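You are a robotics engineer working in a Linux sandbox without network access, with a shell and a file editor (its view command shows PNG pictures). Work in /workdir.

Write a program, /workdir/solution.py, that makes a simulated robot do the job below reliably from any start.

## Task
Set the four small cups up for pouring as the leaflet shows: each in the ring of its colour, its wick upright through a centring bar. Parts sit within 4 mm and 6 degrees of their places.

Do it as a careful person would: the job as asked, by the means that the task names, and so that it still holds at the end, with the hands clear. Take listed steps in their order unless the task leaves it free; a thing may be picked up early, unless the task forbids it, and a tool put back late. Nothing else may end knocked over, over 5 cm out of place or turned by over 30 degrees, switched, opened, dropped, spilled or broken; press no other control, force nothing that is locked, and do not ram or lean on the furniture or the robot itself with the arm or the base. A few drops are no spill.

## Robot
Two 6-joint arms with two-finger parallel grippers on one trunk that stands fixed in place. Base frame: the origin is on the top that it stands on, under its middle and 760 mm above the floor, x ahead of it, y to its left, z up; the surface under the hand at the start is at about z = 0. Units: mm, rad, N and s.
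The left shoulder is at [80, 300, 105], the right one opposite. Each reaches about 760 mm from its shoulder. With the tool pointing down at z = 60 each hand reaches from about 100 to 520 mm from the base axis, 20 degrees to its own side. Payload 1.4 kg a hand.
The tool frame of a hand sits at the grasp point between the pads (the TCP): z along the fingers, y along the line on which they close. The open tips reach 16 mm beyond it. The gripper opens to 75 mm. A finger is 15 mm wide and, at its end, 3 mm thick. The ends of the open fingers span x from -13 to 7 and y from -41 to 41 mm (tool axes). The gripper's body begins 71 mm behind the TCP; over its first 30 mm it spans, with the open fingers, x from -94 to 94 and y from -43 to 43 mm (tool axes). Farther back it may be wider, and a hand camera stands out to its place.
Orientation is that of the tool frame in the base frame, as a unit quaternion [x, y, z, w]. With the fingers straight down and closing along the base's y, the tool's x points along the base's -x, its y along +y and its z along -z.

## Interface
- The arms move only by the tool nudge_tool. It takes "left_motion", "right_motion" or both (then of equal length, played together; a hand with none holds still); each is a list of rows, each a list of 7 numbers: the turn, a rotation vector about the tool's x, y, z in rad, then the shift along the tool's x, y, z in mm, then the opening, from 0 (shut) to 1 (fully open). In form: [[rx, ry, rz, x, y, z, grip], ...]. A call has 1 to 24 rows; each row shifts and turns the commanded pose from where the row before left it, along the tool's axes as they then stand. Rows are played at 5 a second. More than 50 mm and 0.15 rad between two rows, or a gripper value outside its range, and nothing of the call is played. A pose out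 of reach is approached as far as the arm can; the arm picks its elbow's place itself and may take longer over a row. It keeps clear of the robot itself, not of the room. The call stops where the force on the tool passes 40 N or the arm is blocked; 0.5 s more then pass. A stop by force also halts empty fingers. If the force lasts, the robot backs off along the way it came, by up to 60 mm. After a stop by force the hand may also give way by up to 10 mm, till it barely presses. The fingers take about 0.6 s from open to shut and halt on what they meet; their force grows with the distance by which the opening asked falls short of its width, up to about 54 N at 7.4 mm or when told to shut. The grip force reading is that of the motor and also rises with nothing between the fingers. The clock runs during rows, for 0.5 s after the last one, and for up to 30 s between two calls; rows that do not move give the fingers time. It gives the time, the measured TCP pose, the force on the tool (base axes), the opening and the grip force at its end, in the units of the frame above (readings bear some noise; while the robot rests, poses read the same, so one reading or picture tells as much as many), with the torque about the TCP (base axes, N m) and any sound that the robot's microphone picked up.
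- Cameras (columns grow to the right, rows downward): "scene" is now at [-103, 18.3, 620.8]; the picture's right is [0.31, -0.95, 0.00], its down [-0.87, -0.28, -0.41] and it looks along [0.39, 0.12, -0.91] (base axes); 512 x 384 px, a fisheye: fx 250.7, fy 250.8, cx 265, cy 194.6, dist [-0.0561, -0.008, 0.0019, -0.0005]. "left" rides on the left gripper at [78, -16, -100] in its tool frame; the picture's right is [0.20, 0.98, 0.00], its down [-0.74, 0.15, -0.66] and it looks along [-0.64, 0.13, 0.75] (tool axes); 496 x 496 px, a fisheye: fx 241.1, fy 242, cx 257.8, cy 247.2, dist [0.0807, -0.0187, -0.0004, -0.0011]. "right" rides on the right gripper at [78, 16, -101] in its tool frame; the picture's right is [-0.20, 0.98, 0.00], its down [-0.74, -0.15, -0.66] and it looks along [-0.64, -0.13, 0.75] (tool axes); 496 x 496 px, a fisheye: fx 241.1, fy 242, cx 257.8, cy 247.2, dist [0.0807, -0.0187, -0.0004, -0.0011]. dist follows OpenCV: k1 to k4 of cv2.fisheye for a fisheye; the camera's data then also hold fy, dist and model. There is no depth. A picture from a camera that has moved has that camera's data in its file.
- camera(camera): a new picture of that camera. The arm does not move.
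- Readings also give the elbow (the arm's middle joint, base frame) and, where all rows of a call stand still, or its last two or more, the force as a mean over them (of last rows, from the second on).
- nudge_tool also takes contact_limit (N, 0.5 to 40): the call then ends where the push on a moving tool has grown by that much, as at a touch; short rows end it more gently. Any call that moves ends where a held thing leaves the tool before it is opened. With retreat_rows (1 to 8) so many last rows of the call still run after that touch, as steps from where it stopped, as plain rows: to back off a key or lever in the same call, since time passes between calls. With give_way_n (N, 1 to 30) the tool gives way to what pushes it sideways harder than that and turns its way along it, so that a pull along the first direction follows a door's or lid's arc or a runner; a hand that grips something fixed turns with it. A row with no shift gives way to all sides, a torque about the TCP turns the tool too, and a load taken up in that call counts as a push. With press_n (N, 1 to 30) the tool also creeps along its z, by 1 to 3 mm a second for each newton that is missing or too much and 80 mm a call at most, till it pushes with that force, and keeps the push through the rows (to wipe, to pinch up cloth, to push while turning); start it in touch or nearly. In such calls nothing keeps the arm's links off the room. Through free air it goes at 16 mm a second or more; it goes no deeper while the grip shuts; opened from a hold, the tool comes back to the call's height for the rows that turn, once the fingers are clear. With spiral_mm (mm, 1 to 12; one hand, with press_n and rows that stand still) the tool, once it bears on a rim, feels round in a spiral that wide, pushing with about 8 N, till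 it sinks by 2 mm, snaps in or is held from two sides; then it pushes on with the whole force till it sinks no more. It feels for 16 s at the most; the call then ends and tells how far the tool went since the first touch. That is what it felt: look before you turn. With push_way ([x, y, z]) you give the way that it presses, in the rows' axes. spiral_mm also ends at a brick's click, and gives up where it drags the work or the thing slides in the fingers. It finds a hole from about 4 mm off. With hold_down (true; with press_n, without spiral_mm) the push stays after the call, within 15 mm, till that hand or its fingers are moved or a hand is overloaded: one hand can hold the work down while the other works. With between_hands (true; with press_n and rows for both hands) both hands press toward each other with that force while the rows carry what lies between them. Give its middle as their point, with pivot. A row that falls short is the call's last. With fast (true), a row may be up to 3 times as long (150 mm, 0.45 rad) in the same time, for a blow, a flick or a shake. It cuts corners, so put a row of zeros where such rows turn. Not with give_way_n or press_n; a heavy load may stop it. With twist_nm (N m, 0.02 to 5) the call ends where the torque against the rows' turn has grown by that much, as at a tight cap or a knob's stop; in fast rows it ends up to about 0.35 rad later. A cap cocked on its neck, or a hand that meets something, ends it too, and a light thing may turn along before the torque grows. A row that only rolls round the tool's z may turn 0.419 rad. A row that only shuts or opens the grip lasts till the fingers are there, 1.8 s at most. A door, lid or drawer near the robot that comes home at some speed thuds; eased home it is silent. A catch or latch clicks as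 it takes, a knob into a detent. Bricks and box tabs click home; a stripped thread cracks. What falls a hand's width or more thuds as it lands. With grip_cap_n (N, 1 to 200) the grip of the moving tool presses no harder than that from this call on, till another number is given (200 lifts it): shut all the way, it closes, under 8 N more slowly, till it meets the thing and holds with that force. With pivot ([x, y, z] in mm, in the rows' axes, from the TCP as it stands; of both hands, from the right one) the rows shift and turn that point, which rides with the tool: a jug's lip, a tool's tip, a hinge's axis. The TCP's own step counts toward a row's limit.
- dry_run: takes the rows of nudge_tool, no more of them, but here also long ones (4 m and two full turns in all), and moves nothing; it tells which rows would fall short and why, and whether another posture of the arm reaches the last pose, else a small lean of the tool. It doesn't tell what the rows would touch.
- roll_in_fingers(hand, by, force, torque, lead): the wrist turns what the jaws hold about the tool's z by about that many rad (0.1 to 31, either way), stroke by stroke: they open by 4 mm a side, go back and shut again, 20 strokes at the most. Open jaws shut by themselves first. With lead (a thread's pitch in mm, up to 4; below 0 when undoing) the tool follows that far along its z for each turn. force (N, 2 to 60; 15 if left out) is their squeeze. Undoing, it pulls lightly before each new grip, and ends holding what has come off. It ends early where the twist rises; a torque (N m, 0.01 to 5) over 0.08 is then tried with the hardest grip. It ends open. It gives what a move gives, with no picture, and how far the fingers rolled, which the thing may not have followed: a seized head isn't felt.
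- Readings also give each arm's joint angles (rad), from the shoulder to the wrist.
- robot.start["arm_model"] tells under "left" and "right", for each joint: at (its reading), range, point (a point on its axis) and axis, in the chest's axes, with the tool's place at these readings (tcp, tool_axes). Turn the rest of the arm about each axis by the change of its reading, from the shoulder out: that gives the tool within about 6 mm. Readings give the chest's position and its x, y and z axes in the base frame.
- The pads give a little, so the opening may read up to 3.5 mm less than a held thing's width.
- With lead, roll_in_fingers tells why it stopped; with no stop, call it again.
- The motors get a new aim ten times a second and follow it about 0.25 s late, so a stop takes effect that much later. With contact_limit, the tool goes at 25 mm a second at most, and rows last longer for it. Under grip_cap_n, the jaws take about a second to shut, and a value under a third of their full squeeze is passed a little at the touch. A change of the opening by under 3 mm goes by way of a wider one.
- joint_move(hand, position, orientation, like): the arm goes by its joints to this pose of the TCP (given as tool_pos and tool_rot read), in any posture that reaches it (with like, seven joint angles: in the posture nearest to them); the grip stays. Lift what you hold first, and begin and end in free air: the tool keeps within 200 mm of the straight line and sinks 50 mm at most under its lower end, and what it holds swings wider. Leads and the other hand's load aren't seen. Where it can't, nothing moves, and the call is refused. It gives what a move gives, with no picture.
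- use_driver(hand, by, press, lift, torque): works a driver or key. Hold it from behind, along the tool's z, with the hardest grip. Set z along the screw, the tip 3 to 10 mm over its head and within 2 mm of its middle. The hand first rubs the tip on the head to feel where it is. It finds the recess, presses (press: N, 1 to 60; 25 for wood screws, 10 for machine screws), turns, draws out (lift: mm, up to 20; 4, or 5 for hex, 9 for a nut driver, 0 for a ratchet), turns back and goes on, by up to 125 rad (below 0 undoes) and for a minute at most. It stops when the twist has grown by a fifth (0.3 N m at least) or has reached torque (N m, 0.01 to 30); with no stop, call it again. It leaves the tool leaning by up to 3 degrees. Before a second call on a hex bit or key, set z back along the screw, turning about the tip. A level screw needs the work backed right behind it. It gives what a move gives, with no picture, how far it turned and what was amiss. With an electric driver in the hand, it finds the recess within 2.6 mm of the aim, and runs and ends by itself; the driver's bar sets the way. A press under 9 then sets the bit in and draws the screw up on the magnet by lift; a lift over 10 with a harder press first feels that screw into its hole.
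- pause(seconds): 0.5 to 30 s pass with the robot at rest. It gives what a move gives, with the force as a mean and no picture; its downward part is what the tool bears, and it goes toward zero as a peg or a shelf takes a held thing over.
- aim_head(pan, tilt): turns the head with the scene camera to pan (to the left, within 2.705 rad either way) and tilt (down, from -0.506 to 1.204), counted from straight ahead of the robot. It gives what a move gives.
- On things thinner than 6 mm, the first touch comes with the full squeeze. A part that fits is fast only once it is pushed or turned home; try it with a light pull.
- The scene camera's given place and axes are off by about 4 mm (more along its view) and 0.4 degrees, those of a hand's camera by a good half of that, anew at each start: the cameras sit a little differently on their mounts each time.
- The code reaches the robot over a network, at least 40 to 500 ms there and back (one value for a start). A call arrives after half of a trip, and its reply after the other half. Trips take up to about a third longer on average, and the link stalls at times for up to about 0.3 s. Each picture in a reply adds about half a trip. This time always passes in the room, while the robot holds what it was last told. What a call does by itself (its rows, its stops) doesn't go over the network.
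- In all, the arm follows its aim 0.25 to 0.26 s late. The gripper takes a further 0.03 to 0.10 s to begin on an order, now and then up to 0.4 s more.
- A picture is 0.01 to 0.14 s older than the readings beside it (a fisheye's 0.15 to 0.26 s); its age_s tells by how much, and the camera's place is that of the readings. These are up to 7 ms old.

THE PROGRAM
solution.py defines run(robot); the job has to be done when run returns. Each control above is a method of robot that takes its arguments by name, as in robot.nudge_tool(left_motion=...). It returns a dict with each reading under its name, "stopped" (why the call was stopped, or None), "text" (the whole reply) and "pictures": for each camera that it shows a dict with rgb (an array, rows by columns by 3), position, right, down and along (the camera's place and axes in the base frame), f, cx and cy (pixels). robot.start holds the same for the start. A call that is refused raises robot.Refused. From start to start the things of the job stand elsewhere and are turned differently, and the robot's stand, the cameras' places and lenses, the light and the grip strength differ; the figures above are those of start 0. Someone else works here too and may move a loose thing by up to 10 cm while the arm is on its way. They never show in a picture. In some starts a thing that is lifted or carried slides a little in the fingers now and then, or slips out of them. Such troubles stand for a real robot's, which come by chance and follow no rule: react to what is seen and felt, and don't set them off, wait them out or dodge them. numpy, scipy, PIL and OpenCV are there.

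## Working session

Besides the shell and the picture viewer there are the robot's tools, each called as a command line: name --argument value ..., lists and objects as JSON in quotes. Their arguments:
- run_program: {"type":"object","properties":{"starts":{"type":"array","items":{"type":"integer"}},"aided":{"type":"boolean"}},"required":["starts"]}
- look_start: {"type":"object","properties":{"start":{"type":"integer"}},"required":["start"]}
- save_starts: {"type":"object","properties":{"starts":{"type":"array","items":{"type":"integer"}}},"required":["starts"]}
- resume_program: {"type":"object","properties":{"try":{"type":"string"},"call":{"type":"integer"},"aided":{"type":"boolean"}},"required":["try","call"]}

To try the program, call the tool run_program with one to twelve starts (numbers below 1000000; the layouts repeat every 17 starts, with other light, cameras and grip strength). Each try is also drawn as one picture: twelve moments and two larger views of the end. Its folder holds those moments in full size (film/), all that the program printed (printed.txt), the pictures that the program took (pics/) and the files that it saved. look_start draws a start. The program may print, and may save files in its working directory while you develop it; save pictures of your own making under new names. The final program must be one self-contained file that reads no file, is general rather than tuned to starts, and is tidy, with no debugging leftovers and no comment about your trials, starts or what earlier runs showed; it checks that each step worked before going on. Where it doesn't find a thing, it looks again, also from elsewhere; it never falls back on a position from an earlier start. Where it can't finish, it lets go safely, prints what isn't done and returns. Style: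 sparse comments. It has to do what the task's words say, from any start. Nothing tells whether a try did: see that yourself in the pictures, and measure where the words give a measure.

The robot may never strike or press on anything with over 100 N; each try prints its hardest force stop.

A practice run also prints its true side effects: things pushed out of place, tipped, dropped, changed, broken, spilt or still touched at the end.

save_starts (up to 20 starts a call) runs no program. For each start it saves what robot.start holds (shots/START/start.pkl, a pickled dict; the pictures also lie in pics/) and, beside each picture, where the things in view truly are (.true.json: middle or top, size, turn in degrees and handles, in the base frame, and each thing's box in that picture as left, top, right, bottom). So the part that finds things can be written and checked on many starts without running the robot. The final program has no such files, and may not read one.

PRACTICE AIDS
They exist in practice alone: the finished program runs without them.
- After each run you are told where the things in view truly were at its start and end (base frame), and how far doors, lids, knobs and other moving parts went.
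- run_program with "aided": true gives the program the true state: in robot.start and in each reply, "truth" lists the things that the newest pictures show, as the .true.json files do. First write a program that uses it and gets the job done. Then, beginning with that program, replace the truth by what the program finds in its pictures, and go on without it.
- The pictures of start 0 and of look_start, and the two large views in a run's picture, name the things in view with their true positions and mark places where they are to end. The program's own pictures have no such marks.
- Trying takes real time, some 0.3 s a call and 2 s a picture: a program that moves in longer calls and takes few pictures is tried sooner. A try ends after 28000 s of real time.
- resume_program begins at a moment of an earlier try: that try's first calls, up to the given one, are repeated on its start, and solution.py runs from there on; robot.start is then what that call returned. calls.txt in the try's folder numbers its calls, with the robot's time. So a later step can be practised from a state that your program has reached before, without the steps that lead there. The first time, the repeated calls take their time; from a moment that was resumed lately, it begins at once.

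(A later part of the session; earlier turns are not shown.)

```bash
cd /workdir; sed -n 980,1410p solution.py
```

```text
# ---------------------------------------------------------------- height maps

CELL, CORNER, CELLS = 2.0, np.array([-200.0, -950.0]), np.array([500, 950])


def lookup(heights, P):
    i = np.clip(((P[..., :2] - CORNER) / CELL + 0.5).astype(int), 0, CELLS - 1)
    return heights[i[..., 0], i[..., 1]]


def raster(parts, floor):
    """A height map of convex parts, each painted over the earlier ones at the height of its top."""
    heights = np.full(CELLS, floor, np.float32)
    for P in parts:
        outline = cv2.convexHull(np.int32(np.round((P[:, 1::-1] - CORNER[::-1]) / CELL * 16)))
        cv2.fillConvexPoly(heights, outline, float(P[:, 2].max()), shift=4)
    return heights


def disc(radius):
    return cv2.getStructuringElement(cv2.MORPH_ELLIPSE, (2 * radius + 1,) * 2)


def clutter_in(view, known):
    """How high unknown things may rise. The table is what no sharp edge in the view cuts off from a known thing."""
    view = view.without([thing.outline for thing in known], 4)
    smooth = np.log(cv2.medianBlur(cv2.morphologyEx(view.rgb, cv2.MORPH_CLOSE, disc(1)), 5) + 15)
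    slope = np.hypot(*(np.linalg.norm(cv2.Sobel(smooth, -1, k, 1 - k), axis=-1) for k in (0, 1))) / 8
    edges = cv2.dilate(np.uint8((slope > 0.06) & (view.open > 0)), disc(5))
    regions = cv2.connectedComponents(1 - edges, connectivity=4)[1]
    u, v = np.int32(np.clip(view.project(np.array([thing.centre for thing in known])), 0, np.array(edges.shape[::-1]) - 1)).T
    odd = 1 - cv2.dilate(np.uint8(np.isin(regions, regions[v, u]) & (regions > 0)), disc(6))
    odd = np.float32(cv2.morphologyEx(odd, cv2.MORPH_OPEN, disc(2)))
    P = grid(*[CORNER[k] + CELL * np.arange(0, CELLS[k], 2) for k in (0, 1)], [0])
    inside = [view.probe(odd, P + z * Z)[0] > 0.5 for z in range(0, 300, 15)]
    heights = 15 * np.cumprod(inside, 0).sum(0).reshape(CELLS // 2)
    return cv2.dilate(np.float32(heights).repeat(2, 0).repeat(2, 1), disc(3))


def way_up(T):
    """The direction nearest to straight up in which the fingers slide off what is between them."""
    return unit(Z - T[..., 2, 1, None] * T[..., :3, 1])


class Room:
    """What a hand has to keep clear of."""

    def __init__(self, parts, floor, clutter):
        heights = raster(sorted(parts, key=lambda P: P[:, 2].max()), floor)
        self.low = floor + BOARD_TOP + 3
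        self.near, self.wide, self.far = (cv2.dilate(heights, disc(radius)) for radius in (1, 3, 8))
        self.clutter = clutter

    def intrusion(self, P):
        return (lookup(self.clutter, P) > np.maximum(P[..., 2], 0)).mean(-1)

    def rate(self, arm, tools, opening, hover, slant):
        """Costs of tool poses: infinite out of reach, in collision or with the jaws slanted by more than slant."""
        flat = tools.reshape(-1, 4, 4)
        costs = np.full(len(flat), np.inf)
        fit = np.flatnonzero((flat[:, 2, 2] < -0.25) & (np.abs(flat[:, 2, 1]) < np.sin(np.radians(slant))))
        if len(fit):
            q, margin = arm.solve(flat[fit])
            margin = np.minimum(margin, arm.solve(shift(hover * way_up(flat[fit])) @ flat[fit])[1])
            fit, q, margin = fit[margin > 0], q[margin > 0], margin[margin > 0]
        parts = hand_parts(arm.hand, opening)
        fingers, hand = np.vstack(parts[:2]), np.vstack(parts[2:])
        for first in range(0, len(fit), 1000):
            some = slice(first, first + 1000)
            T = flat[fit[some]]
            P, Q = apply(T, fingers), np.hstack([apply(T, hand), arm.knuckle(q[some])])
            gap = np.minimum((P[..., 2] - lookup(self.near, P)).min(1), (Q[..., 2] - lookup(self.wide, Q)).min(1) - 7)
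            P = np.hstack([P, Q])
            beside = lookup(self.far, P)
            reach = np.linalg.norm((T[:, :3, 3] - arm.chain.base)[:, :2], axis=1)
            cost = (np.minimum(40 * (ramp(beside - P[..., 2], -12, 0) * (beside > self.low)).mean(1), 2.5)
                    + 30 * self.intrusion(P) + 2 * ramp(-gap, -1, 2)
                    + 1.5 * (ramp(-margin[some], -0.12, 0) + ramp(reach, 500, 600))
                    + (angle(T[:, :3, 2], -Z) / 42) ** 3 + 3 * np.abs(T[:, 2, 1]) + 0.25 * np.abs(q[some, 5]))
            costs[fit[some]] = np.where(gap > -2.5, cost, np.inf)
        return costs.reshape(tools.shape[:-2])


# ---------------------------------------------------------------- what is where

AHEAD = np.array([250.0, 0, 0])


class World:
    """The things of the job, where they were last seen, and the search for them in pictures."""

    def __init__(self, bases):
        self.rng = np.random.default_rng(0)
        self.bases = np.array(bases)
        self.jig, self.boards = Jig(), []
        self.cups, self.wicks, self.bars = [Cup(c) for c in RINGS], [Wick() for _ in RINGS], [Bar() for _ in RINGS]
        self.stages = self.cups, self.wicks, self.bars
        self.loose = self.cups + self.wicks + self.bars
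        self.clutter = self.depth = np.zeros(CELLS, np.float32)
        self.held, self.shunned, self.mirages = None, [], []
        # The table's height as the hand last saw it; the arms' remaining errors make it vary from place to place.
        self.floor = 0.0

    def known(self, *besides):
        return [thing for thing in (self.jig, *self.boards, *self.loose)
                if thing.T is not None and thing is not self.held and thing not in besides]

    def seated(self, ring):
        return [thing for thing in self.loose if thing.ring == ring]

    def place(self, thing, ring):
        return self.jig.T @ shift(self.jig.rings[ring] + thing.place)

    def off_place(self, thing, ring):
        return np.linalg.norm(thing.centre - apply(self.place(thing, ring), thing.middle))

    def on_jig(self, thing):
        return (np.abs(apply(inv(self.jig.T), thing.centre)[:2]) < JIG_HALF).all()

    def in_cup(self, thing):
        return thing in self.wicks and any(cup.ring and self.off_place(thing, cup.ring) < CUP_MOUTH for cup in self.cups)

    def move_jig(self, T):
        for thing in self.known(self.jig, *self.boards):
            if self.on_jig(thing):
                thing.T = T @ inv(self.jig.T) @ thing.T
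        self.jig.T = T

    def map_clutter(self, view):
        self.clutter = clutter_in(view, self.known())
        self.depth = CELL * cv2.distanceTransform(np.uint8(self.clutter > 0), cv2.DIST_L2, 3)

    def settler(self, thing):
        """A function that lowers or lifts poses of a thing until it touches what is below."""
        parts = []
        if thing in self.loose:
            parts = [apply(slab.T, slab.hull * [0.97, 0.97, 1]) for slab in (*self.boards, self.jig)]
            parts += [apply(self.jig.T, at + circle(16) * (POCKET_R + 2) - POCKET * Z) for at in self.jig.rings.values()]
            for cup in self.cups:
                if cup.ring and cup is not thing:
                    parts += [cup.outline, apply(cup.T, circle(16) * (CUP_MOUTH - 4) + CUP_FLOOR * Z)]
        ground = raster(parts, self.floor)

        def settle(T):
            P = apply(T, thing.hull)
            return shift((lookup(ground, P) - P[..., 2]).max(-1)[..., None] * Z) @ T
        return settle

    def toward(self, thing, view):
        """A view without what stands between the camera and a thing."""
        far = np.linalg.norm(thing.centre - view.eye) if thing in self.loose else np.inf
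        others = [other for other in self.known(thing) if other.sure and other.outline[:, 2].max() > thing.outline[:, 2].min() + 3]
        around = [other for other in others if np.linalg.norm((other.centre - thing.centre)[:2]) < 20 and far < np.inf]
        view = view.without([other.outline for other in others
                             if other not in around and np.linalg.norm(other.centre - view.eye) < far])
        view.holes = [(apply(self.jig.T, at), POCKET_R + 1) for at in self.jig.rings.values()] * (thing in self.cups)
        if thing in self.wicks:
            view = view.without([apply(other.T, P) for other in around if other in self.cups for P in Cup.bead], 1)
            view.holes = [(apply(other.T, CUP_H * Z), CUP_MOUTH - 1) for other in around if other in self.cups]
            view.holes += [(apply(other.T, BAR_H * Z), 5) for other in around if other in self.bars]
        if thing in self.cups:
            view = view.without([other.outline for other in around if other in self.bars])
        return view

    def refine(self, thing, views, T):
        """The edge fit of a resting thing; where that is middling, also of the poses that look much the same."""
        fit = self.fit_resting(thing, views, T)
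        others = [self.fit_resting(thing, views, fit.T @ R) for R in thing.lookalikes if 0.3 < fit.support < 0.66]
        return max([fit, *others], key=lambda each: each.support + 0.06 * (each is fit))

    def fit_resting(self, thing, views, T):
        """An edge fit, tried again level if it is nearly so."""
        fit = fit_one(thing, views, T, np.array([8, 8, 2.5, 4, 4, 6]))
        ups = thing.rests[:, 2, :3] if isinstance(thing, Bar) else thing.rests[:1, 2, :3]
        up = ups[np.argmin(angle(ups, fit.T[2, :3]))]
        tilt = angle(up, fit.T[2, :3])
        if tilt > (24 if isinstance(thing, Bar) else 14):
            return fit
        level = about(apply(fit.T, thing.middle), align(spin(fit.T, up), Z)) @ fit.T
        drop, ray = (self.settler(thing)(level) - level)[2, 3], level[:3, 3] - views[-1].eye
        settled = shift(ray * drop / ray[2]) @ level
        if isinstance(thing, Wick) and abs(drop) < 16:
            return fit_one(thing, views, settled, np.array([6, 6, 0.3, 1.2, 1.2, 5]), reaches=(4, 3, 2, 2))
        for T in [settled] * bool(abs(drop) < 5) + [level]:
            other = fit_one(thing, views, T, np.array([6, 6, 1.5, 0.5, 0.5, 5]), reaches=(4, 3, 2, 2))
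            if other.support > fit.support - (0.08 if tilt < 4.5 else 0.05):
                return other
        return other if tilt < 4.5 else fit

    def plausible(self, P):
        """Whether loose things can be at these points: within reach, and neither on the robot nor deep in clutter."""
        reach = np.linalg.norm(P[..., None, :] - self.bases, axis=-1).min(-1)
        return (reach < 580) & (reach > 55) & (np.linalg.norm(P[..., :2], axis=-1) > 55) & (lookup(self.depth, P) < 60)

    def chances(self, thing, P):
        """How likely a thing is at points: near where it was last seen, or on the board for its kind."""
        board = self.boards[0 if thing in self.cups else -1].centre if self.boards else AHEAD
        last = board if thing.T is None else thing.centre
        return sum(share * np.exp(-np.linalg.norm(P - at, axis=-1) / 100) for share, at in ((1, last), (0.2, board)))

    def candidates(self, thing, view, near, radius):
        """Distinct poses at which a thing may lie, with their scores, best first."""
        settle = self.settler(thing)
        T = propose(thing, view, near, radius, self.rng, settle, 12000)
        if thing in self.loose:
            T = T[self.plausible(apply(T, thing.middle))]
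        if not len(T):
            return []
        T, scores = climb(thing, [view], T, thing.spread, self.rng, settle)
        centres, found = apply(T, thing.middle), []
        for i in range(len(T)):
            if all(np.linalg.norm(centres[i] - centres[j]) > 12 or T[i, :3, 2] @ T[j, :3, 2] < 0.9 for j in found):
                found.append(i)
        return [(T[i], scores[i]) for i in found]

    def search(self, thing, view, near, radius, leeway=0.0):
        """Looks for a loose thing round a point, leaving out those that are accounted for."""
        others = [other for other in self.known(thing) if other.sure or other is self.jig and not thing.tries]
        view = view.without([other.outline for other in others
                             if type(other) is type(thing) or not (other.ring or other in self.wicks)])
        view.holes = [(apply(cup.T, CUP_H * Z), CUP_MOUTH - 3) for cup in self.cups if cup.ring and thing in self.wicks]
        guesses = self.candidates(thing, view, near, radius)
        if thing.T is not None:
            guesses.append((thing.T, thing.score(view, thing.T[None])[0]))
        guesses = [(T, score) for T, score in guesses if score > thing.least_score * (1 - 2 * leeway)]

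        def doubt(T):
            letdowns = [at for seed, at in self.mirages if seed == thing.seed and np.linalg.norm(apply(T, thing.middle) - at) < 45]
            return thing.doubt(view, T) + 0.1 * min(len(letdowns), 2)

        best, thing.sure = -leeway, False
        for T, score in sorted(guesses, key=lambda guess: doubt(guess[0]) - guess[1])[:6]:
            fit = self.refine(thing, [view], T)
            merit = fit.support + 0.6 * score - doubt(fit.T) - thing.least_merit
            if (merit > best and fit.support > thing.least_support + 0.04 and fit.seen > 0.5
                    and self.plausible(apply(fit.T, thing.middle))):
                best, thing.T, thing.sure, thing.vague = merit, fit.T, True, merit < 0.1
        return thing.sure

    def nudged(self, thing, views, T):
        """The best coarse pose of a thing that lies as at T, up to a finger's width away."""
        x = self.rng.normal(size=(1500, 6)) * [7, 7, 2, 0.5, 0.5, 3]
        x[::3, 3:5] *= 30 if self.on_jig(thing) else 1
        tries = about(T[:3, 3], pose(np.radians(x[:, 3:]), x[:, :3])) @ T
        return climb(thing, views, tries, np.array([2, 2, 0.5, 1, 1, 2]), self.rng, keep=10, rounds=5)[0][0]

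    def track(self, thing, *views, leeway=0.0, guesses=()):
        """Updates a thing that lies about where it was, or is guessed to be; says whether it does."""
        views, guesses = [self.toward(thing, view) for view in views], [*guesses, thing.T]
        fits = [self.refine(thing, views, T) for T in (*guesses, self.nudged(thing, views, guesses[0]))]
        fit = max(fits, key=lambda fit: fit.support + 0.04 * (fit is fits[0]))
        good = fit.support > thing.least_support - leeway and fit.seen > 0.45
        if good:
            thing.T = fit.T
        return good

    def level(self, view, point):
        """Takes the table's height at a point from the nearest board."""
        for board in sorted(self.boards, key=lambda board: np.linalg.norm(board.centre - point))[:1]:
            fit = fit_one(board, [self.toward(board, view)], board.T, np.array([8, 8, 3, 1, 1, 2]),
                          reaches=(16, 12, 8, 6, 4, 3, 2, 2))
            if fit.support > 0.45 and fit.seen > 0.2:
                height = apply(fit.T, np.clip(apply(inv(fit.T), point), -200, 200) * [1, 1, 0])[2]
                self.floor = np.clip(height - BOARD_TOP, -12, 12)
                board.T = shift(fit.T[:3, 3]) @ turn(Z, heading(fit.T[:3, 0]))
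        for board in self.boards:
            board.T[2, 3] = self.floor + BOARD_TOP

    def track_jig(self, view):
        """Fits the jig with the cups that sit in it, and searches for it if it has been moved."""
        def attempt(T):
            sights = [(self.jig, np.eye(4), self.toward(self.jig, view))]
            sights += [(cup, inv(self.jig.T) @ self.place(cup, cup.ring), self.toward(cup, view)) for cup in self.cups if cup.ring]
            fit = fit_edges(sights, T, np.array([3, 3, 1.5, 0.4, 0.4, 1]))
            return fit.T if fit.support > 0.4 and fit.seen > 0.1 else None

        before = self.jig.T
        T = attempt(before)
        if T is None:
            for guess, _ in self.candidates(self.jig, view, before[:3, 3], 160)[:2]:
                self.move_jig(guess)
                T = attempt(guess) if T is None else T
        self.move_jig(before if T is None else T)
        return T is not None

    def shows(self, view, thing):
        upper = thing.outline[thing.outline[:, 2] >= thing.centre[2]]
        return np.linalg.norm(thing.centre - view.eye) < 350 and self.toward(thing, view).probe("pale", upper)[1].mean() > 0.5

    def judge(self, thing, ring, views):
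        """Whether views show a thing in its place in a ring, and a bar with the wick through it."""
        views = [view for view in views if self.shows(view, thing)][-thing.sides - 1:]
        if len(views) < thing.sides:
            return False
        guesses = [self.place(thing, ring)] if self.off_place(thing, ring) > 3 else []
        thing.sure = self.track(thing, *views, leeway=0.07, guesses=guesses)
        miss = inv(self.place(thing, ring)) @ thing.T
        turned = thing in self.bars and abs(miss[1, 0]) > np.sin(np.radians(4.5))
        placed = thing.sure and self.off_place(thing, ring) < (5 if thing in self.cups else 3.2) and angle(miss[:3, 2], Z) < 4.5
        thing.ring = ring if placed and not turned else None
        if not thing.ring or thing not in self.bars:
            return bool(thing.ring)
        wick = min(self.wicks, key=lambda wick: self.off_place(wick, ring))
        T = shift((thing.centre - wick.centre) * [1, 1, 0]) @ wick.T
        stub = fit_one(Stub(), [self.toward(wick, view) for view in views], T, np.ones(6), reaches=(3, 2, 2))
        wick.ring = ring if stub.support > 0.35 else None
        return bool(wick.ring)

    def refresh(self, view, *besides):
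        """Updates the things off the jig that a view shows from close by."""
        for thing in self.known(*besides):
            if (thing.sure and not self.on_jig(thing) and np.linalg.norm(thing.centre - view.eye) < 350
                    and view.probe("pale", thing.outline)[1].mean() > 0.3):
                self.track(thing, view)


# ---------------------------------------------------------------- planning

Plan = namedtuple("Plan", "cost arm tool outcome final")
STAY_PRICE = 3.0


def apart(A, B):
    """How far two poses differ, in mm at the hand's size."""
    return np.linalg.norm((A - B)[..., :3, :] * [60, 60, 60, 1], axis=(-1, -2))


class Planner:
    """Chooses arms and grasps that take a thing to its place, if need be by way of stays on the boards."""

    def __init__(self, world, arms, thing, ring):
        self.world, self.arms, self.thing, self.ring = world, arms, thing, ring
        self.stays = self.floor = None

    def room(self, arm, ring=None):
        besides = self.thing, *[other for other in self.world.seated(ring) if ring and isinstance(self.thing, Bar)]
        return room_for(arm, self.world, besides)

    def rate(self, arm, poses, grasps, releasing, ring=None, lax=False):
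        """Tool poses and their costs by pose, turn and grasp. Lax allows for a grip that is not quite as planned."""
        tools = (poses[:, None] @ self.thing.turns)[:, :, None] @ grasps
        hover = 16 if lax else min(self.thing.hover, 45) if ring else 30
        opening, slant = (self.thing.parting, 60 + 4 * lax) if releasing else (self.thing.opening, 21)
        return tools, self.room(arm, ring).rate(arm, shift(4 * lax * Z) @ tools, opening, hover, slant)

    def finishing(self, arm, grasps):
        if self.ring is None:
            return np.full(len(grasps), np.inf)
        return self.rate(arm, self.world.place(self.thing, self.ring)[None], grasps, True, self.ring)[1].min((0, 1))

    def work_out_stays(self):
        """Poses to let go at, the resting poses they lead to, the cost from there on, and that of getting there."""
        thing, settle = self.thing, self.world.settler(self.thing)
        room, self.floor = self.room(self.arms[0]), self.world.floor
        spots = np.vstack([apply(board.T, grid([-52, 0, 52], [-81, -27, 27, 81], [0])) for board in self.world.boards])
        own = [thing.centre for board in self.world.boards if (abs(apply(inv(board.T), thing.centre)[:2]) < BOARD_HALF - 40).all()]
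        berth = grid(*[np.linspace(-thing.berth, thing.berth, 7)] * 2, [0])
        spots = [spot for spot in (*spots, *own) if (lookup(room.far, spot + berth) < room.low).all()]
        if not spots:
            raise Setback("no room on the boards")
        poses = shift(spots)[:, None, None] @ np.array(thing.stays) @ shift(-thing.middle)
        releases, outcomes = np.swapaxes(settle(poses.reshape(-1, 2, 4, 4)), 0, 1)
        releases[:, 2, 3] += 5 * (angle(releases[:, :3, 2], outcomes[:, :3, 2]) > 1)
        leave, take = (np.array([self.rate(arm, T, thing.grasps, releasing)[1].min(1) for arm in self.arms])
                       for T, releasing in ((releases, True), (outcomes, False)))
        onward = np.array([self.finishing(arm, thing.grasps) for arm in self.arms])
        for _ in range(3):
            values = STAY_PRICE + (take + thing.prices + (onward[:, None] if self.ring else 0)).min((0, 2))
            onward = np.minimum(onward, (leave + values[:, None]).min(1))
        self.stays = releases, outcomes, values, onward

    def pick(self, like=None):
        """The best grasp of the thing as it lies, with a liking for that of an earlier plan and none for failed ones."""
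        thing, plans = self.thing, []
        T = thing.squared(thing.T)
        grounding = shift(np.clip((self.world.settler(thing)(T) - T)[2, 3], -10, 10) * Z)
        for (k, arm), (skew, price) in product(enumerate(self.arms), thing.skews):
            tools, costs = self.rate(arm, (grounding @ T)[None], thing.grasps @ skew, False)
            tools = inv(grounding) @ tools
            costs = costs + thing.prices + price + (self.stays[3][k] if self.stays else self.finishing(arm, thing.grasps))
            for tried in thing.tries:
                costs += 2 * ramp(-apart(tools, tried), -40, -10)
            if like:
                costs += (arm is not like.arm) + np.minimum(np.linalg.norm(tools[..., :3, :3] - like.tool[:3, :3], axis=(-1, -2)) * 2, 1)
            best = np.unravel_index(np.argmin(costs), costs.shape)
            plans.append(Plan(costs[best], arm, tools[best], tools[best] @ inv(thing.grasps[best[2]]), False))
        plan = min(plans, key=lambda plan: plan.cost)
        if plan.cost > STAY_PRICE + 2 and not self.stays:
            self.work_out_stays()
            return self.pick(like)
        return plan

    def put(self, arm, seat, like=None):
        """The best tool pose to let go at, for a thing that sits in the fingers at seat."""
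        options = [(self.world.place(self.thing, self.ring)[None],) * 2 + (np.zeros(1), self.ring)] if self.ring else []
        if self.stays:
            releases, outcomes = shift((self.world.floor - self.floor) * Z) @ np.array(self.stays[:2])
            far, *snags = (np.linalg.norm(outcomes[:, :2, 3] - at[:2], axis=1) for at in (arm.tool[:3, 3], *self.world.shunned))
            values = self.stays[2] + far / 400 + 5 * (np.array([far + 70, *snags]) < 70).any(0)
            options.append((releases, outcomes, values, None))
            # What has turned in the fingers may have to be let go of on an edge.
            for tip in (-25, 22, 44):
                tipped = self.world.settler(self.thing)(releases @ about(self.thing.middle, turn(Y, tip)))
                options.append((shift(5 * Z) @ tipped, outcomes, values + 4 + abs(tip) / 10, None))
        plan = Plan(np.inf, arm, None, None, False)
        for releases, outcomes, values, ring in options:
            tools, costs = self.rate(arm, releases, inv(seat)[None], True, ring, lax=True)
            costs = costs + values[:, None, None]
            if like:
                costs += np.minimum(np.linalg.norm((tools - like.tool)[..., :3, :] * [2, 2, 2, 0.02], axis=(-1, -2)), 1.5)
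            best = np.unravel_index(np.argmin(costs), costs.shape)
            if costs[best] < plan.cost:
                plan = Plan(costs[best], arm, tools[best], outcomes[best[0]], bool(ring))
        if plan.cost > STAY_PRICE + 2 and not self.stays:
            self.work_out_stays()
            return self.put(arm, seat, like)
        return plan


def room_for(arm, world, besides=()):
    """The room as one arm finds it: the things, the mast, both arms' bases and the other arm."""
    parts = [thing.outline for thing in world.known(*besides)] + arm.other.outline(arm.other.home)
    parts += [circle(16) * 28 + 110 * Z, circle(16) * 50 + 14 * Z]
    for base in world.bases:
        parts += [base + circle(16) * 38 + [8, 0, 140], base + box((-38, -102, 0), (38, 102, 8), 300)]
    return Room(parts, world.floor, world.clutter)


# ---------------------------------------------------------------- the job
```

```bash
cd /workdir; sed -n 1410,1911p solution.py
```

```text
HIGH, CRUISE = 50, 110
MOST_STEPS, MOST_SETBACKS = 70, 30
# A fit or a plan that breaks down on an odd picture counts as a setback too.
FAULTS = Setback, ArithmeticError, LookupError, TypeError, ValueError, cv2.error


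class Job:
    def __init__(self, robot):
        self.robot = robot
        self.arms = left, right = [Arm(robot, hand) for hand in HANDS]
        left.other, right.other = right, left
        self.world = World([arm.chain.base for arm in self.arms])
        self.head_error = np.eye(4)
        self.busy = right
        self.planner = self.seat = self.taken = None
        self.snags = self.setbacks = 0
        self.doubted = set()

    # ------------------------------------------------------------ moving

    @property
    def pivot(self):
        """The point about which the tool may lean; a wick's tab must not swing into its cup's wall."""
        return self.seat[:3, 3] if self.world.held in self.world.wicks else np.zeros(3)

    def travel(self, arm, target, height=0, opening=None):
        """Takes the hand up, across and down to a height above a tool pose, as low as is safe."""
        if arm is not self.busy:
            self.park()
            self.busy, arm.adrift = arm, True
        held = self.world.held
        down = arm.ascent(target, np.r_[np.linspace(0, height, 6), height + np.arange(10, 240, 10)], self.pivot)
        if not len(down):
            raise Setback(f"out of the {arm.hand} arm's reach")
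        down = down[min(5, len(down) - 1):]
        now, goal = arm.tool, arm.chain.forward(down[0])
        if apart(shift((now - goal)[2, 3] * Z) @ goal, now) < 25:
            return arm.move((arm.line(goal), 18), opening=opening)
        up = np.vstack([arm.joints, arm.ascent(now, np.arange(10, 240, 10), self.pivot)])
        room = room_for(arm, self.world)
        points = np.vstack(hand_parts(arm.hand, opening or arm.width))[::2]
        if held:
            points = np.vstack([points, apply(self.seat, held.hull)])
        t, levels = np.linspace(0, 1, 25)[:, None], np.arange(min(now[2, 3], goal[2, 3], 280), 290, 10)

        def route(level, tuck, bow):
            i, j = (int(np.clip((level - T[2, 3]) / 10, 0, len(q) - 1)) for T, q in ((now, up), (goal, down)))
            across = up[i] + t * (down[j] - up[i])
            across += np.sin(np.pi * t) * (tuck * (arm.home - across) * (np.arange(6) > 0) + bow)
            T = arm.chain.forward(across)
            P = np.hstack([apply(T, points), arm.knuckle(across)])
            lack = (np.maximum(lookup(room.far, P) + 16, 0 if held else CRUISE) - P[..., 2]).max()
            clash = (lookup(room.near, P) - P[..., 2]).max() > 0 or arm.solve(T[2:-2])[1].min() < -0.06
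            detour = (i + j) / 10 + 2 * tuck + 3 * np.linalg.norm(bow)
            return clash, detour + 0.3 * np.clip(lack, 0, 60) + 100 * room.intrusion(P).mean(), i, j, across

        routes = [route(level, tuck, np.zeros(6)) for level in levels for tuck in (0, 0.4, 0.8)]
        if all(clash or cost > 12 for clash, cost, *_ in routes):
            rng = self.world.rng
            routes += [route(rng.choice(levels), rng.random(), bow) for bow in rng.normal(size=(150, 6)) * 0.35]
        clash, _, i, j, across = min(routes, key=lambda route: route[:2])
        if clash:
            arm.dare()
            raise Setback(f"no free way for the {arm.hand} arm")
        arm.move((up[1:i + 1], 25), (across, 30 if held else 42), (down[:j][::-1], 22), opening=opening)

    def visit(self, arm, q):
        """Takes a hand toward a viewpoint; if it does not get there, it can still look from where it is."""
        with suppress(Setback):
            self.travel(arm, arm.chain.forward(q), opening=FULL)

    def park(self):
        home = self.busy.chain.forward(self.busy.home)
        if apart(self.busy.tool, home) > 40:
            self.travel(self.busy, home, opening=FULL)

    def withdraw(self, arm, height, more=0):
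        """Draws the hand off what is between the fingers, then lifts it some more."""
        T = arm.tool
        off = arm.rise(T, np.linspace(0, height, 7)[1:], way_up(T), self.pivot)
        if len(off):
            further = arm.ascent(arm.chain.forward(off[-1]), np.arange(10, more + 1, 10)) if more else []
            arm.move((off, 11), (further, 22))

    def approach(self, plan, lift, look, replan, opening=None):
        """Hovers high and then low over a planned pose, planning anew after each look, until the plan is steady."""
        height = HIGH
        for count in range(7):
            if plan.cost == np.inf:
                break
            self.travel(plan.arm, plan.tool, lift(plan) + height, opening)
            look(plan)
            before, plan = plan, replan(plan)
            change = apart(plan.tool, before.tool) if plan.cost < np.inf and plan.arm is before.arm else np.inf
            if change < max(8, 3 * count + 3) and not height:
                return plan
            height = 0 if change < 25 else HIGH
        raise Setback("the hand finds no way in")

    # ------------------------------------------------------------ looking

    def overview(self):
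        picture = self.robot.camera(camera="scene")["pictures"]["scene"]
        T = from_axes([picture[axis] for axis in ("right", "down", "along")], picture["position"])
        return View(picture, self.head_error @ T).without([P for arm in self.arms for P in arm.outline(arm.joints)])

    def viewpoints(self, arm, targets, farthest, past=(55, 0, 16), slant=55):
        """Joint angles of safe poses from which the hand's camera sees the targets, past a point of the tool."""
        rng, count = self.world.rng, len(targets)
        yaw, pitch, roll = rng.uniform([-70, -5, -60], [70, 60, 60], (count, 3)).T
        sight = arm.mount[:3, 3] + rng.uniform(210, farthest, (count, 1)) * unit(past - arm.mount[:3, 3])
        tools = tool_pose(targets, heading(targets - arm.chain.base) + yaw, pitch, roll) @ shift(-sight)
        q, margin = arm.solve(tools)
        q, tools = q[margin > 0.1], tools[margin > 0.1]
        room, P = room_for(arm, self.world), apply(tools, np.vstack(hand_parts(arm.hand, FULL))[::2])
        safe = (P[..., 2] > np.maximum(lookup(room.far, P) + 30, CRUISE + 15)).all(1) & (room.intrusion(P) == 0)
        safe &= angle(spin(tools, sight[0] - arm.mount[:3, 3]), -Z) < slant
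        return q[safe & (np.linalg.norm((tools[:, :3, 3] - arm.chain.base)[:, :2], axis=1) > 190)]

    def survey(self):
        """Finds the jig, the boards, the cups and the clutter from above."""
        world = self.world
        for arm in self.arms:
            for _ in range(3):
                with suppress(Setback):
                    arm.move((arm.ascent(arm.tool, np.linspace(10, 90, 9)), 20), (arm.home, 42))
                    break
        for pan, tilt in ((0, 1.0), (0.35, 1.15), (-0.35, 0.9)):
            self.robot.aim_head(pan=pan, tilt=tilt)
            view = self.overview()
            for T, score in world.candidates(world.jig, view, AHEAD, 450)[:1]:
                if score > 0.3:
                    world.jig.T = fit_one(world.jig, [view], T, np.array([8, 8, 0.5, 0.2, 0.2, 4])).T
            if world.jig.T is not None:
                break
        else:
            raise Setback("the jig is nowhere to be seen")
        for board in (Board(), Board()):
            rest = view.without([thing.outline for thing in world.known()])
            for T, score in world.candidates(board, rest, AHEAD, 520)[:1]:
                board.T = fit_one(board, [rest], T, np.array([8, 8, 0.01, 0.01, 0.01, 3])).T
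                world.boards += [board] * bool(score > 0.25)
        world.map_clutter(view)
        for cup in world.cups:
            world.search(cup, view, AHEAD, 700)
        world.boards.sort(key=lambda board: sum(np.linalg.norm(board.centre - cup.centre) for cup in world.cups if cup.sure))
        world.map_clutter(view)
        return view

    def calibrate(self):
        """Shows the jig to each hand's camera in unlike postures, and from that corrects the arms' readings."""
        world, shots = self.world, []
        for arm in self.arms:
            options = self.viewpoints(arm, np.tile(world.jig.centre, (2500, 1)), 400)
            if not len(options):
                raise Setback(f"the {arm.hand} hand has no view of the jig")
            chosen = [options[np.argmin(np.abs(options - np.median(options, 0)).sum(1))]]
            views, shots = [], shots + [[]]
            while len(shots[-1]) < 7 and len(views) < 12:
                self.visit(arm, chosen[-1])
                whole, view = arm.look()
                views.append(whole.seen_from(MOUNTS[arm.hand]))
                x = world.rng.normal(size=(3000, 6)) * [22, 22, 10, 2, 2, 4]
                T = about(world.jig.centre, pose(np.radians(x[:, 3:]), x[:, :3])) @ world.jig.T
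                T = climb(world.jig, [view], T, np.array([5, 5, 5, 2, 2, 2]), world.rng, keep=20)[0][0]
                fit = fit_one(world.jig, [view], T, np.array([30, 30, 30, 10, 10, 10]))
                if fit.support > 0.45 and fit.seen > 0.45:
                    shots[-1].append((arm.reading, arm.command, inv(view.T) @ fit.T, whitening(fit, view.eye)))
                unlike = np.linalg.norm((options[:, None] - chosen) * [1, 1.3, 1.3, 1.3, 1, 0.5], axis=-1)
                chosen.append(options[np.argmax(unlike.min(1))])
            if len(shots[-1]) < 3:
                raise Setback(f"the {arm.hand} hand's camera does not find the jig")
            fit = fit_one(Fingers(), views, np.eye(4), np.array([2, 2, 2, 0.01, 0.01, 0.01]), reaches=(10, 10, 8, 6, 4, 3, 2, 2))
            if fit.support > 0.4:
                arm.mount = inv(fit.T) @ arm.mount
        self.head_error = calibrate(self.arms, shots, world.jig.T) @ inv(world.jig.T)
        for thing in world.known():
            thing.T = self.head_error @ thing.T

    def explore(self, wanted, looks=10):
        """Looks for things with the hands' cameras, each time where most is left to be seen."""
        world = self.world
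        points = grid(np.arange(-20, 561, 40), np.arange(-680, 681, 40), [20])
        unseen = 1 - 0.9 * (lookup(world.clutter, points) > 100)
        leeway = 0.0
        for _ in range(looks):
            missing = [thing for thing in wanted if not thing.sure]
            if not missing:
                return
            interest = unseen * sum(world.chances(thing, points) for thing in missing)
            options = []
            for arm in self.arms:
                for q in self.viewpoints(arm, world.rng.choice(points, 700, p=interest / interest.sum()), 320):
                    c = apply(inv(arm.chain.forward(q)), points) - arm.mount[:3, 3]
                    sight = (ramp(-np.linalg.norm(c, axis=1), -480, -270) * (np.abs(c[:, 1]) < 0.9 * c[:, 2])
                             * (np.abs(c[:, 0] + 0.17 * c[:, 2]) < 0.3 * c[:, 2]))
                    options.append((sight @ interest * (1 if arm is self.busy else 0.8), arm, q, sight))
            _, arm, q, sight = max(options, key=lambda option: option[0])
            unseen = unseen * (1 - 0.9 * sight)
            self.visit(arm, q)
            view = self.busy.look()[1]
            world.level(view, view.on_level(view.middle, 0))
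            world.refresh(view)
            absent = set()
            for thing in missing:
                if thing.seed not in absent and not world.search(thing, view, view.eye, 450, leeway):
                    absent.add(thing.seed)
            if absent & set(RINGS):
                view = self.overview()
                for cup in missing:
                    if cup.seed in absent & set(RINGS):
                        world.search(cup, view, AHEAD, 700)
            if not any(thing.sure for thing in missing):
                leeway = min(leeway + 0.05, 0.2)

    def go_round(self, thing, eyes):
        """Takes a hand to where its camera sees a thing on the jig freely, and from a new side."""
        target, options = thing.centre * [1, 1, 0] + (thing.outline[:, 2].max() - 12) * Z, []
        for arm in self.arms:
            q = self.viewpoints(arm, np.tile(target, (2500, 1)), 300, (45 if thing.slant < 50 else 5, 0, 16), 70)
            ways = apply(arm.chain.forward(q), arm.mount[:3, 3]) - target
            P = target + unit(ways)[:, None] * np.arange(45, 200, 8)[:, None]
            costs = (np.abs(angle(ways, Z) - thing.slant) / 7 + np.linalg.norm(ways, axis=1) / 100 + 1.2 * (arm is not self.busy)
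                     + 3 * (lookup(room_for(arm, self.world).near, P) > P[..., 2]).any(1))
            for age, eye in enumerate(eyes[::-1]):
                costs += 3 * 0.5 ** age * np.cos(np.radians(heading(ways) - heading(eye - target))) ** 2
            options += [(cost, arm, joints) for cost, joints in zip(costs, q)]
        if options:
            self.visit(*min(options, key=lambda option: option[0])[1:])

    def confirm(self, rings, here=True):
        """Looks from side after side until things are seen in their rings; says whether all are."""
        world, views, eyes = self.world, [], []
        for _ in range(2 + len(rings) * next(iter(rings)).sides):
            if eyes or not here:
                self.go_round(next(iter(rings)), eyes)
            view, before = self.busy.look()[1], world.jig.T
            eyes.append(view.eye)
            if world.track_jig(view):
                views = [old.seen_from(world.jig.T @ inv(before) @ old.T) for old in views[-3:]] + [view]
                rings = {thing: ring for thing, ring in rings.items() if not world.judge(thing, ring, views)}
            if not rings:
                return True
        return False

    def find(self, thing, view):
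        """Updates a thing from a close view, searching round about if it is not where it was."""
        world = self.world
        if world.on_jig(thing):
            world.track_jig(view)
        else:
            world.level(view, thing.centre)
        if world.in_cup(thing) or not thing.vague and world.track(thing, view):
            return
        if not world.search(thing, view, thing.centre, 140, 0.15):
            if thing.vague:
                world.mirages.append((thing.seed, thing.centre))
            raise Setback(f"the {thing.name} is not where it was")

    def feel(self, arm, whole):
        """Updates how the held thing sits in the fingers; says whether the picture shows that plainly."""
        world, thing = self.world, self.world.held
        if not arm.holds:
            raise Setback(f"the {thing.name} has left the fingers")
        view = whole.seen_from(arm.mount).without(hand_parts(arm.hand, arm.width)[:4], 1)
        if thing in world.cups:
            view = view.narrowed(np.clip((arm.width + 3) / (2 * CUP_MOUTH), 0.7, 1))
        slack = np.array([2, 0.5, 2, 1.5, 3, 1.5])
        fits = [fit_one(thing, [view], T, slack, pivot=8 * Z) for T in (self.seat, *shift(thing.shifts) @ self.taken)]
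        fit = max(fits, key=lambda fit: fit.support)
        if fit.support < thing.least_support + 0.15:
            x = world.rng.normal(size=(3000, 6)) * [6, 0.4, 6, 1.5, 22, 1.5]
            T = about(8 * Z, pose(np.radians(x[:, 3:]), x[:, :3])) @ self.taken
            T = [*climb(thing, [view], T, np.array([2, 0.1, 2, 0.5, 4, 0.5]), world.rng, keep=12, rounds=6)[0][::4]]
            for guess in turn(Y, np.arange(-48, 49, 12)) @ self.taken:
                T.append(fit_one(thing, [view], guess, slack * [3, 2, 3, 2, 3, 2], pivot=8 * Z, reaches=(24, 18, 13, 9)).T)
            fits = [fit_one(thing, [view], guess, slack, pivot=8 * Z) for guess in T]
            slid = max(fits, key=lambda fit: fit.support * (apply(fit.T, thing.hull)[:, 2].min() < 9))
            if slid.support > max(fit.support + 0.15, thing.least_support):
                fit, self.taken = slid, slid.T
        if fit.support > 0.7 * thing.least_support:
            self.seat = fit.T
        return fit.support > 0.75 * thing.least_support

    # ------------------------------------------------------------ handling

    def fetch(self, planner, plan):
        """Takes a thing and lifts it."""
        world, thing = self.world, planner.thing

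        def lift(plan):
            return max(thing.outline[:, 2].max() - plan.tool[2, 3] + 26, 28)

        def look(plan):
            view = plan.arm.look()[1]
            self.find(thing, view)
            world.refresh(view, thing)

        plan = self.approach(plan, lift, look, planner.pick, FULL)
        arm, way = plan.arm, way_up(plan.tool)
        over = arm.chain.forward(arm.rise(plan.tool, np.linspace(0, lift(plan), 6), way)[-1])
        arm.move((arm.line(over), 10), opening=thing.opening)
        arm.aim(over, 8 * Z, 1.5)
        arm.move((arm.rise(plan.tool, np.linspace(0, lift(plan), 6), way)[::-1], 9))
        arm.aim(plan.tool, 8 * Z, 1.3)
        if thing in world.bars and arm.miss(plan.tool, 8 * Z)[2] > 6:
            thing.vague = True
            raise Setback("the fingers have come down on something")
        self.doubted |= {ring for ring in RINGS if world.off_place(thing, ring) < 50}
        thing.ring, thing.vague = None, False
        arm.grip(*[0] * 7, grip_cap_n=thing.force)
        if not arm.holds:
            arm.grip(thing.opening)
            thing.sure = False
            raise Setback(f"the fingers missed the {thing.name}")
        self.seat = self.taken = shift(-apply(inv(arm.tool) @ plan.tool, 8 * Z)[1] * Y) @ inv(arm.tool) @ plan.outcome
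        width = np.ptp(apply(inv(plan.tool) @ plan.outcome, thing.hull)[:, 1])
        if thing in world.bars and abs(arm.width - width) > 1.5:
            # Held askew, by its edges: it goes to the nearest flat spot first.
            planner = Planner(world, self.arms, thing, None)
        world.held, self.planner, self.snags = thing, planner, 0
        self.withdraw(arm, lift(plan) if thing.outline[:, 2].min() < world.floor + BOARD_TOP + 6 else 30)

    def lower(self, plan, top, bottom, aside=0):
        """Aims the held thing from a height over its planned pose and takes it down; returns the tool's aim there."""
        arm, foot, heights = plan.arm, self.seat[:3, 3], np.linspace(bottom, top, 9)
        path = arm.rise(plan.tool, heights, Z if plan.final else way_up(plan.tool), foot, aside * ramp(heights, 0, 16)[:, None])
        if not len(path):
            raise Setback(f"out of the {arm.hand} arm's reach")
        arm.aim(arm.chain.forward(path[-1]), foot, 1.0)
        arm.move((path[::-1], 7))
        target = arm.chain.forward(path[0])
        if np.linalg.norm(arm.miss(target, foot) * [1, 1, 0.6]) > 7:
            self.doubted |= {self.planner.ring} if plan.final else set()
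            raise Setback(f"the {self.world.held.name} has met something on its way down")
        return target

    def deliver(self):
        """Takes the held thing to its ring or to a stay, lets go and checks how it ended."""
        world, arm, planner, thing = self.world, self.busy, self.planner, self.world.held

        def lift(plan):
            return thing.hover if plan.final else 28

        def look(plan):
            whole, view = arm.look()
            plain = self.feel(arm, whole)
            view = view.without([apply(arm.tool @ self.seat, thing.hull)], 3)
            if not plan.final:
                world.level(view, plan.outcome[:3, 3])
            elif not world.track_jig(view):
                raise Setback("the jig is not where it was")
            world.refresh(view)
            return plain

        self.feel(arm, arm.look()[0])
        plan = self.approach(planner.put(arm, self.seat), lift, look, lambda like: planner.put(arm, self.seat, like))
        if plan.final and thing in world.bars:
            # A bar is threaded on the wick, looked at again just over the rim, and not shifted once it lies on that.
            wick = min(world.wicks, key=lambda wick: world.off_place(wick, planner.ring))
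            self.lower(plan, thing.hover, 8, (apply(wick.T, WICK_H * Z) - plan.outcome[:3, 3]) * [1, 1, 0])
            plain, before, plan = look(plan), plan, planner.put(arm, self.seat, plan)
            if not (plain and plan.final and apart(plan.tool, before.tool) < 12):
                self.doubted.add(planner.ring)
                raise Setback("the bar has not slid onto the wick")
            self.lower(plan, 7, -1)
        else:
            if angle((plan.tool @ self.seat)[:3, 2], plan.outcome[:3, 2]) > 15:
                # What is to tip over has to stand on its edge before the fingers open.
                plan = plan._replace(tool=shift(-7 * Z) @ plan.tool)
            arm.aim(self.lower(plan, lift(plan), 0), self.seat[:3, 3], 1.2)
        arm.release(thing.parting)
        thing.T, world.held = plan.outcome, None
        self.withdraw(arm, max(thing.outline[:, 2].max() - arm.tool[2, 3] + 26, 28), 30)
        arm.grip(FULL)
        for each in self.arms:
            each.caution = CAUTION
        if not plan.final:
            self.find(thing, arm.look()[1])
        elif not self.confirm({thing: planner.ring}):
            self.doubted.add(planner.ring)

    def recover(self):
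        """Frees the busy hand after a setback. What it can't deliver it takes to a stay, or else sets down."""
        world, arm, thing = self.world, self.busy, self.world.held
        if thing:
            thing.T, self.snags = arm.tool @ self.seat, self.snags + 1
            world.shunned.append(thing.centre)
            if self.snags == 2 or self.planner.ring in self.doubted and world.seated(self.planner.ring):
                self.planner = Planner(world, self.arms, thing, None)
            if arm.holds and self.snags < 4:
                return self.withdraw(arm, 30) if thing.outline[:, 2].min() < 85 else None
            drop = shift((world.settler(thing)(thing.T) - thing.T)[2, 3] * Z)
            if arm.holds and drop[2, 3] < -2:
                with suppress(Setback):
                    arm.move((arm.line(drop @ arm.tool), 8))
            thing.T, thing.sure, world.held = drop @ thing.T, False, None
            arm.release(thing.opening)
        self.withdraw(arm, 40)

    # ------------------------------------------------------------ order of work

    def look_in_cups(self):
        """Checks whether a wick that went missing on the jig stands in a cup after all."""
        world = self.world
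        for ring in RINGS:
            near = [wick for wick in world.wicks if wick.T is not None and world.off_place(wick, ring) < 55]
            if near and world.seated(ring) and not any(wick.sure or wick.ring for wick in near):
                near[0].T = world.place(near[0], ring)
                self.confirm({near[0]: ring}, False)

    def next_moves(self):
        """The things to move next with their rings, best first; no ring means: out of the way."""
        world = self.world
        for k, stage in enumerate(world.stages):
            free = [thing for thing in stage if not thing.ring]
            rings = [ring for ring in RINGS if not any(thing.ring == ring for thing in stage)]
            if not rings:
                continue
            self.explore(free)
            free, moves = [thing for thing in free if thing.sure], []
            for ring in rings:
                at = apply(world.jig.T, world.jig.rings[ring])
                blocking = {thing for thing in world.known() if thing.sure and (
                    any(thing in later for later in world.stages[k + 1:]) if thing.ring == ring else
                    not thing.ring and np.linalg.norm((thing.outline - at)[:, :2], axis=1).min() < CUP_MOUTH)}
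                far = np.linalg.norm(at - np.mean([thing.centre for thing in free] or [at], 0))
                moves += [((len(thing.tries) // 3, not blocking, -far, np.linalg.norm(thing.centre - at)), thing, ring)
                          for thing in free if blocking <= {thing} and getattr(thing, "colour", ring) == ring]
                moves += [((len(thing.tries) // 3, 2, -thing.centre[2], 0), thing, None)
                          for thing in blocking & set(world.bars) or blocking]
            if not moves:
                raise Setback("not found: " + ", ".join(thing.name for thing in stage if not thing.sure))
            return [move[1:] for move in sorted(moves, key=lambda move: move[0])]
        return []

    def step(self):
        """Does the next move, or checks the finished work; says whether more is to be done."""
        world = self.world
        if not world.held:
            self.look_in_cups()
            moves = self.next_moves()
            if not moves:
                return not self.confirm({thing: thing.ring for thing in world.bars + world.cups}, False)
            for thing, ring in moves:
                if ring and world.off_place(thing, ring) < 25:
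                    if angle(thing.T[:3, 2], Z) < 30 and (self.confirm({thing: ring}, False) or not thing.sure):
                        return True
                    ring = None if thing in world.bars else ring
                elif ring in self.doubted and world.seated(ring):
                    self.doubted.remove(ring)
                    self.confirm({other: ring for other in world.seated(ring)[::-1]}, False)
                    return True
                planner = Planner(world, self.arms, thing, ring)
                plan = planner.pick()
                if plan.cost < np.inf:
                    break
            else:
                moves[0][0].sure = False
                for arm in self.arms:
                    arm.dare()
                raise Setback("no way to take the " + moves[0][0].name)
            try:
                self.fetch(planner, plan)
            finally:
                thing.tries += (plan.tool,)
        self.deliver()
        return True

    def work(self):
        view = self.survey()
        self.calibrate()
        self.explore(self.world.loose)
        self.world.map_clutter(view.seen_from(self.head_error @ view.T))
        for count in range(MOST_STEPS + 4):
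            if not self.world.held and (count >= MOST_STEPS or self.setbacks > MOST_SETBACKS):
                return
            try:
                if not self.step():
                    return
            except FAULTS as fault:
                print(fault)
                self.setbacks += 1
                with suppress(*FAULTS):
                    self.recover()

    def clear_hands(self):
        for _ in range(3):
            with suppress(*FAULTS):
                return self.park()


def run(robot):
    job = Job(robot)
    try:
        job.work()
    except FAULTS as fault:
        print(fault)
    job.clear_hands()
    undone = [thing.name for thing in job.world.loose if not thing.ring]
    print("not in place: " + ", ".join(undone) if undone else "all cups, wicks and bars are in place")
```

```bash
cd /workdir; cp solution.py dev/pre_wrap.py; awk 'length($0) > 120 { print FILENAME":"FNR": "$0 }' src/?_*.py
```

```text
src/c_things.py:64:         (inner, seen), (outer, also) = (view.probe("shade", apply(T, np.vstack([at + circle(10) * r for at in self.rings.values()])))
src/c_things.py:74:             groups += [(at + out * RING_R, np.cross(Z, out), out if colour in ("orange", "green") else -out, "wood", 1.0),
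src/c_things.py:182:         return np.sort(np.tanh(np.linalg.norm(inner - outer, axis=-1) / (outer.mean(-1) + 25) / 0.2) * seen)[:, :6].mean(-1)
src/c_things.py:188:         return 0.5 * (1 - stem) + 0.3 * (1 - tab * ramp(self.tab(view, T[None])[0], 0.35, 0.75) + ramp(uneven, 0.15, 0.4)
src/c_things.py:189:                                          + ramp(angle(T[:3, 2], Z), 5, 12) + ramp(np.linalg.norm(T[:3, 3] - view.eye), 330, 500))
src/c_things.py:238:         return 0.8 * gaudy + 0.3 * (ramp(angle(T[:3, 2], Z), 70, 180) + ramp(np.linalg.norm(T[:3, 3] - view.eye), 330, 500))
src/c_things.py:247:         stretch = blur / np.maximum(np.linalg.norm(eye[..., 1:], axis=-1, keepdims=True), 0.3) + 3 * np.abs(eye[..., :1])
src/c_things.py:280:         groups = [(P[outline], along[outline], (first + second)[outline], cue, weight) for cue, weight in (("wood", 0.3), (None, 0.7))]
src/d_arm.py:68:         margin = np.array(np.min([self.chain.margin(motors) - 0.04, self.chain.margin(q), np.nan_to_num(q[..., 2]) - 0.42], 0))
src/d_arm.py:111:             self.read(self.robot.joint_move(hand=self.hand, position=T[:3, 3].tolist(), like=np.insert(self.reading, 2, 0).tolist(),
src/d_arm.py:162:                 if np.linalg.norm(steps[:, :3], axis=1).max() < 0.147 and np.linalg.norm(steps[:, 3:6], axis=1).max() < 49:
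src/d_arm.py:191:         """Joint angles above a tool pose, as far as the arm reaches; where it must, the tool leans out about a point."""
src/d_arm.py:194:         q, margin = self.solve(shift(heights[:, None] * way + aside)[:, None] @ about(apply(T, point), turn(side, leans)) @ T)
src/d_arm.py:206:         paths = [self.rise(T, heights, Z, point, slope * np.maximum(heights - 20, 0)[:, None] * out) for slope in (0, 0.3, 0.6)]
src/d_arm.py:227:     spread = np.r_[[0.04] * 6, 0.001, 0.015, 0.015, 0.035, 0.015, 0.005, 0.1, [0.04] * 3, 0.08, 0.08, [0.005] * 3, [0.6] * 3]
src/e_room.py:31:     u, v = np.int32(np.clip(view.project(np.array([thing.centre for thing in known])), 0, np.array(edges.shape[::-1]) - 1)).T
src/f_world.py:38:         return thing in self.wicks and any(cup.ring and self.off_place(thing, cup.ring) < CUP_MOUTH for cup in self.cups)
src/f_world.py:55:             parts += [apply(self.jig.T, at + circle(16) * (POCKET_R + 2) - POCKET * Z) for at in self.jig.rings.values()]
src/f_world.py:69:         others = [other for other in self.known(thing) if other.sure and other.outline[:, 2].max() > thing.outline[:, 2].min() + 3]
src/f_world.py:145:             letdowns = [at for seed, at in self.mirages if seed == thing.seed and np.linalg.norm(apply(T, thing.middle) - at) < 45]
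src/f_world.py:190:             sights += [(cup, inv(self.jig.T) @ self.place(cup, cup.ring), self.toward(cup, view)) for cup in self.cups if cup.ring]
src/f_world.py:205:         return np.linalg.norm(thing.centre - view.eye) < 350 and self.toward(thing, view).probe("pale", upper)[1].mean() > 0.5
src/f_world.py:216:         placed = thing.sure and self.off_place(thing, ring) < (5 if thing in self.cups else 3.2) and angle(miss[:3, 2], Z) < 4.5
src/g_plan.py:40:         own = [thing.centre for board in self.world.boards if (abs(apply(inv(board.T), thing.centre)[:2]) < BOARD_HALF - 40).all()]
src/g_plan.py:57:         """The best grasp of the thing as it lies, with a liking for that of an earlier plan and none for failed ones."""
src/g_plan.py:64:             costs = costs + thing.prices + price + (self.stays[3][k] if self.stays else self.finishing(arm, thing.grasps))
src/g_plan.py:68:                 costs += (arm is not like.arm) + np.minimum(np.linalg.norm(tools[..., :3, :3] - like.tool[:3, :3], axis=(-1, -2)) * 2, 1)
src/g_plan.py:82:             far, *snags = (np.linalg.norm(outcomes[:, :2, 3] - at[:2], axis=1) for at in (arm.tool[:3, 3], *self.world.shunned))
src/g_plan.py:94:                 costs += np.minimum(np.linalg.norm((tools - like.tool)[..., :3, :] * [2, 2, 2, 0.02], axis=(-1, -2)), 1.5)
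src/h_job.py:148:         world.boards.sort(key=lambda board: sum(np.linalg.norm(board.centre - cup.centre) for cup in world.cups if cup.sure))
src/h_job.py:175:             fit = fit_one(Fingers(), views, np.eye(4), np.array([2, 2, 2, 0.01, 0.01, 0.01]), reaches=(10, 10, 8, 6, 4, 3, 2, 2))
src/h_job.py:225:             costs = (np.abs(angle(ways, Z) - thing.slant) / 7 + np.linalg.norm(ways, axis=1) / 100 + 1.2 * (arm is not self.busy)
src/h_job.py:278:                 T.append(fit_one(thing, [view], guess, slack * [3, 2, 3, 2, 3, 2], pivot=8 * Z, reaches=(24, 18, 13, 9)).T)
src/h_job.py:329:         path = arm.rise(plan.tool, heights, Z if plan.final else way_up(plan.tool), foot, aside * ramp(heights, 0, 16)[:, None])
```

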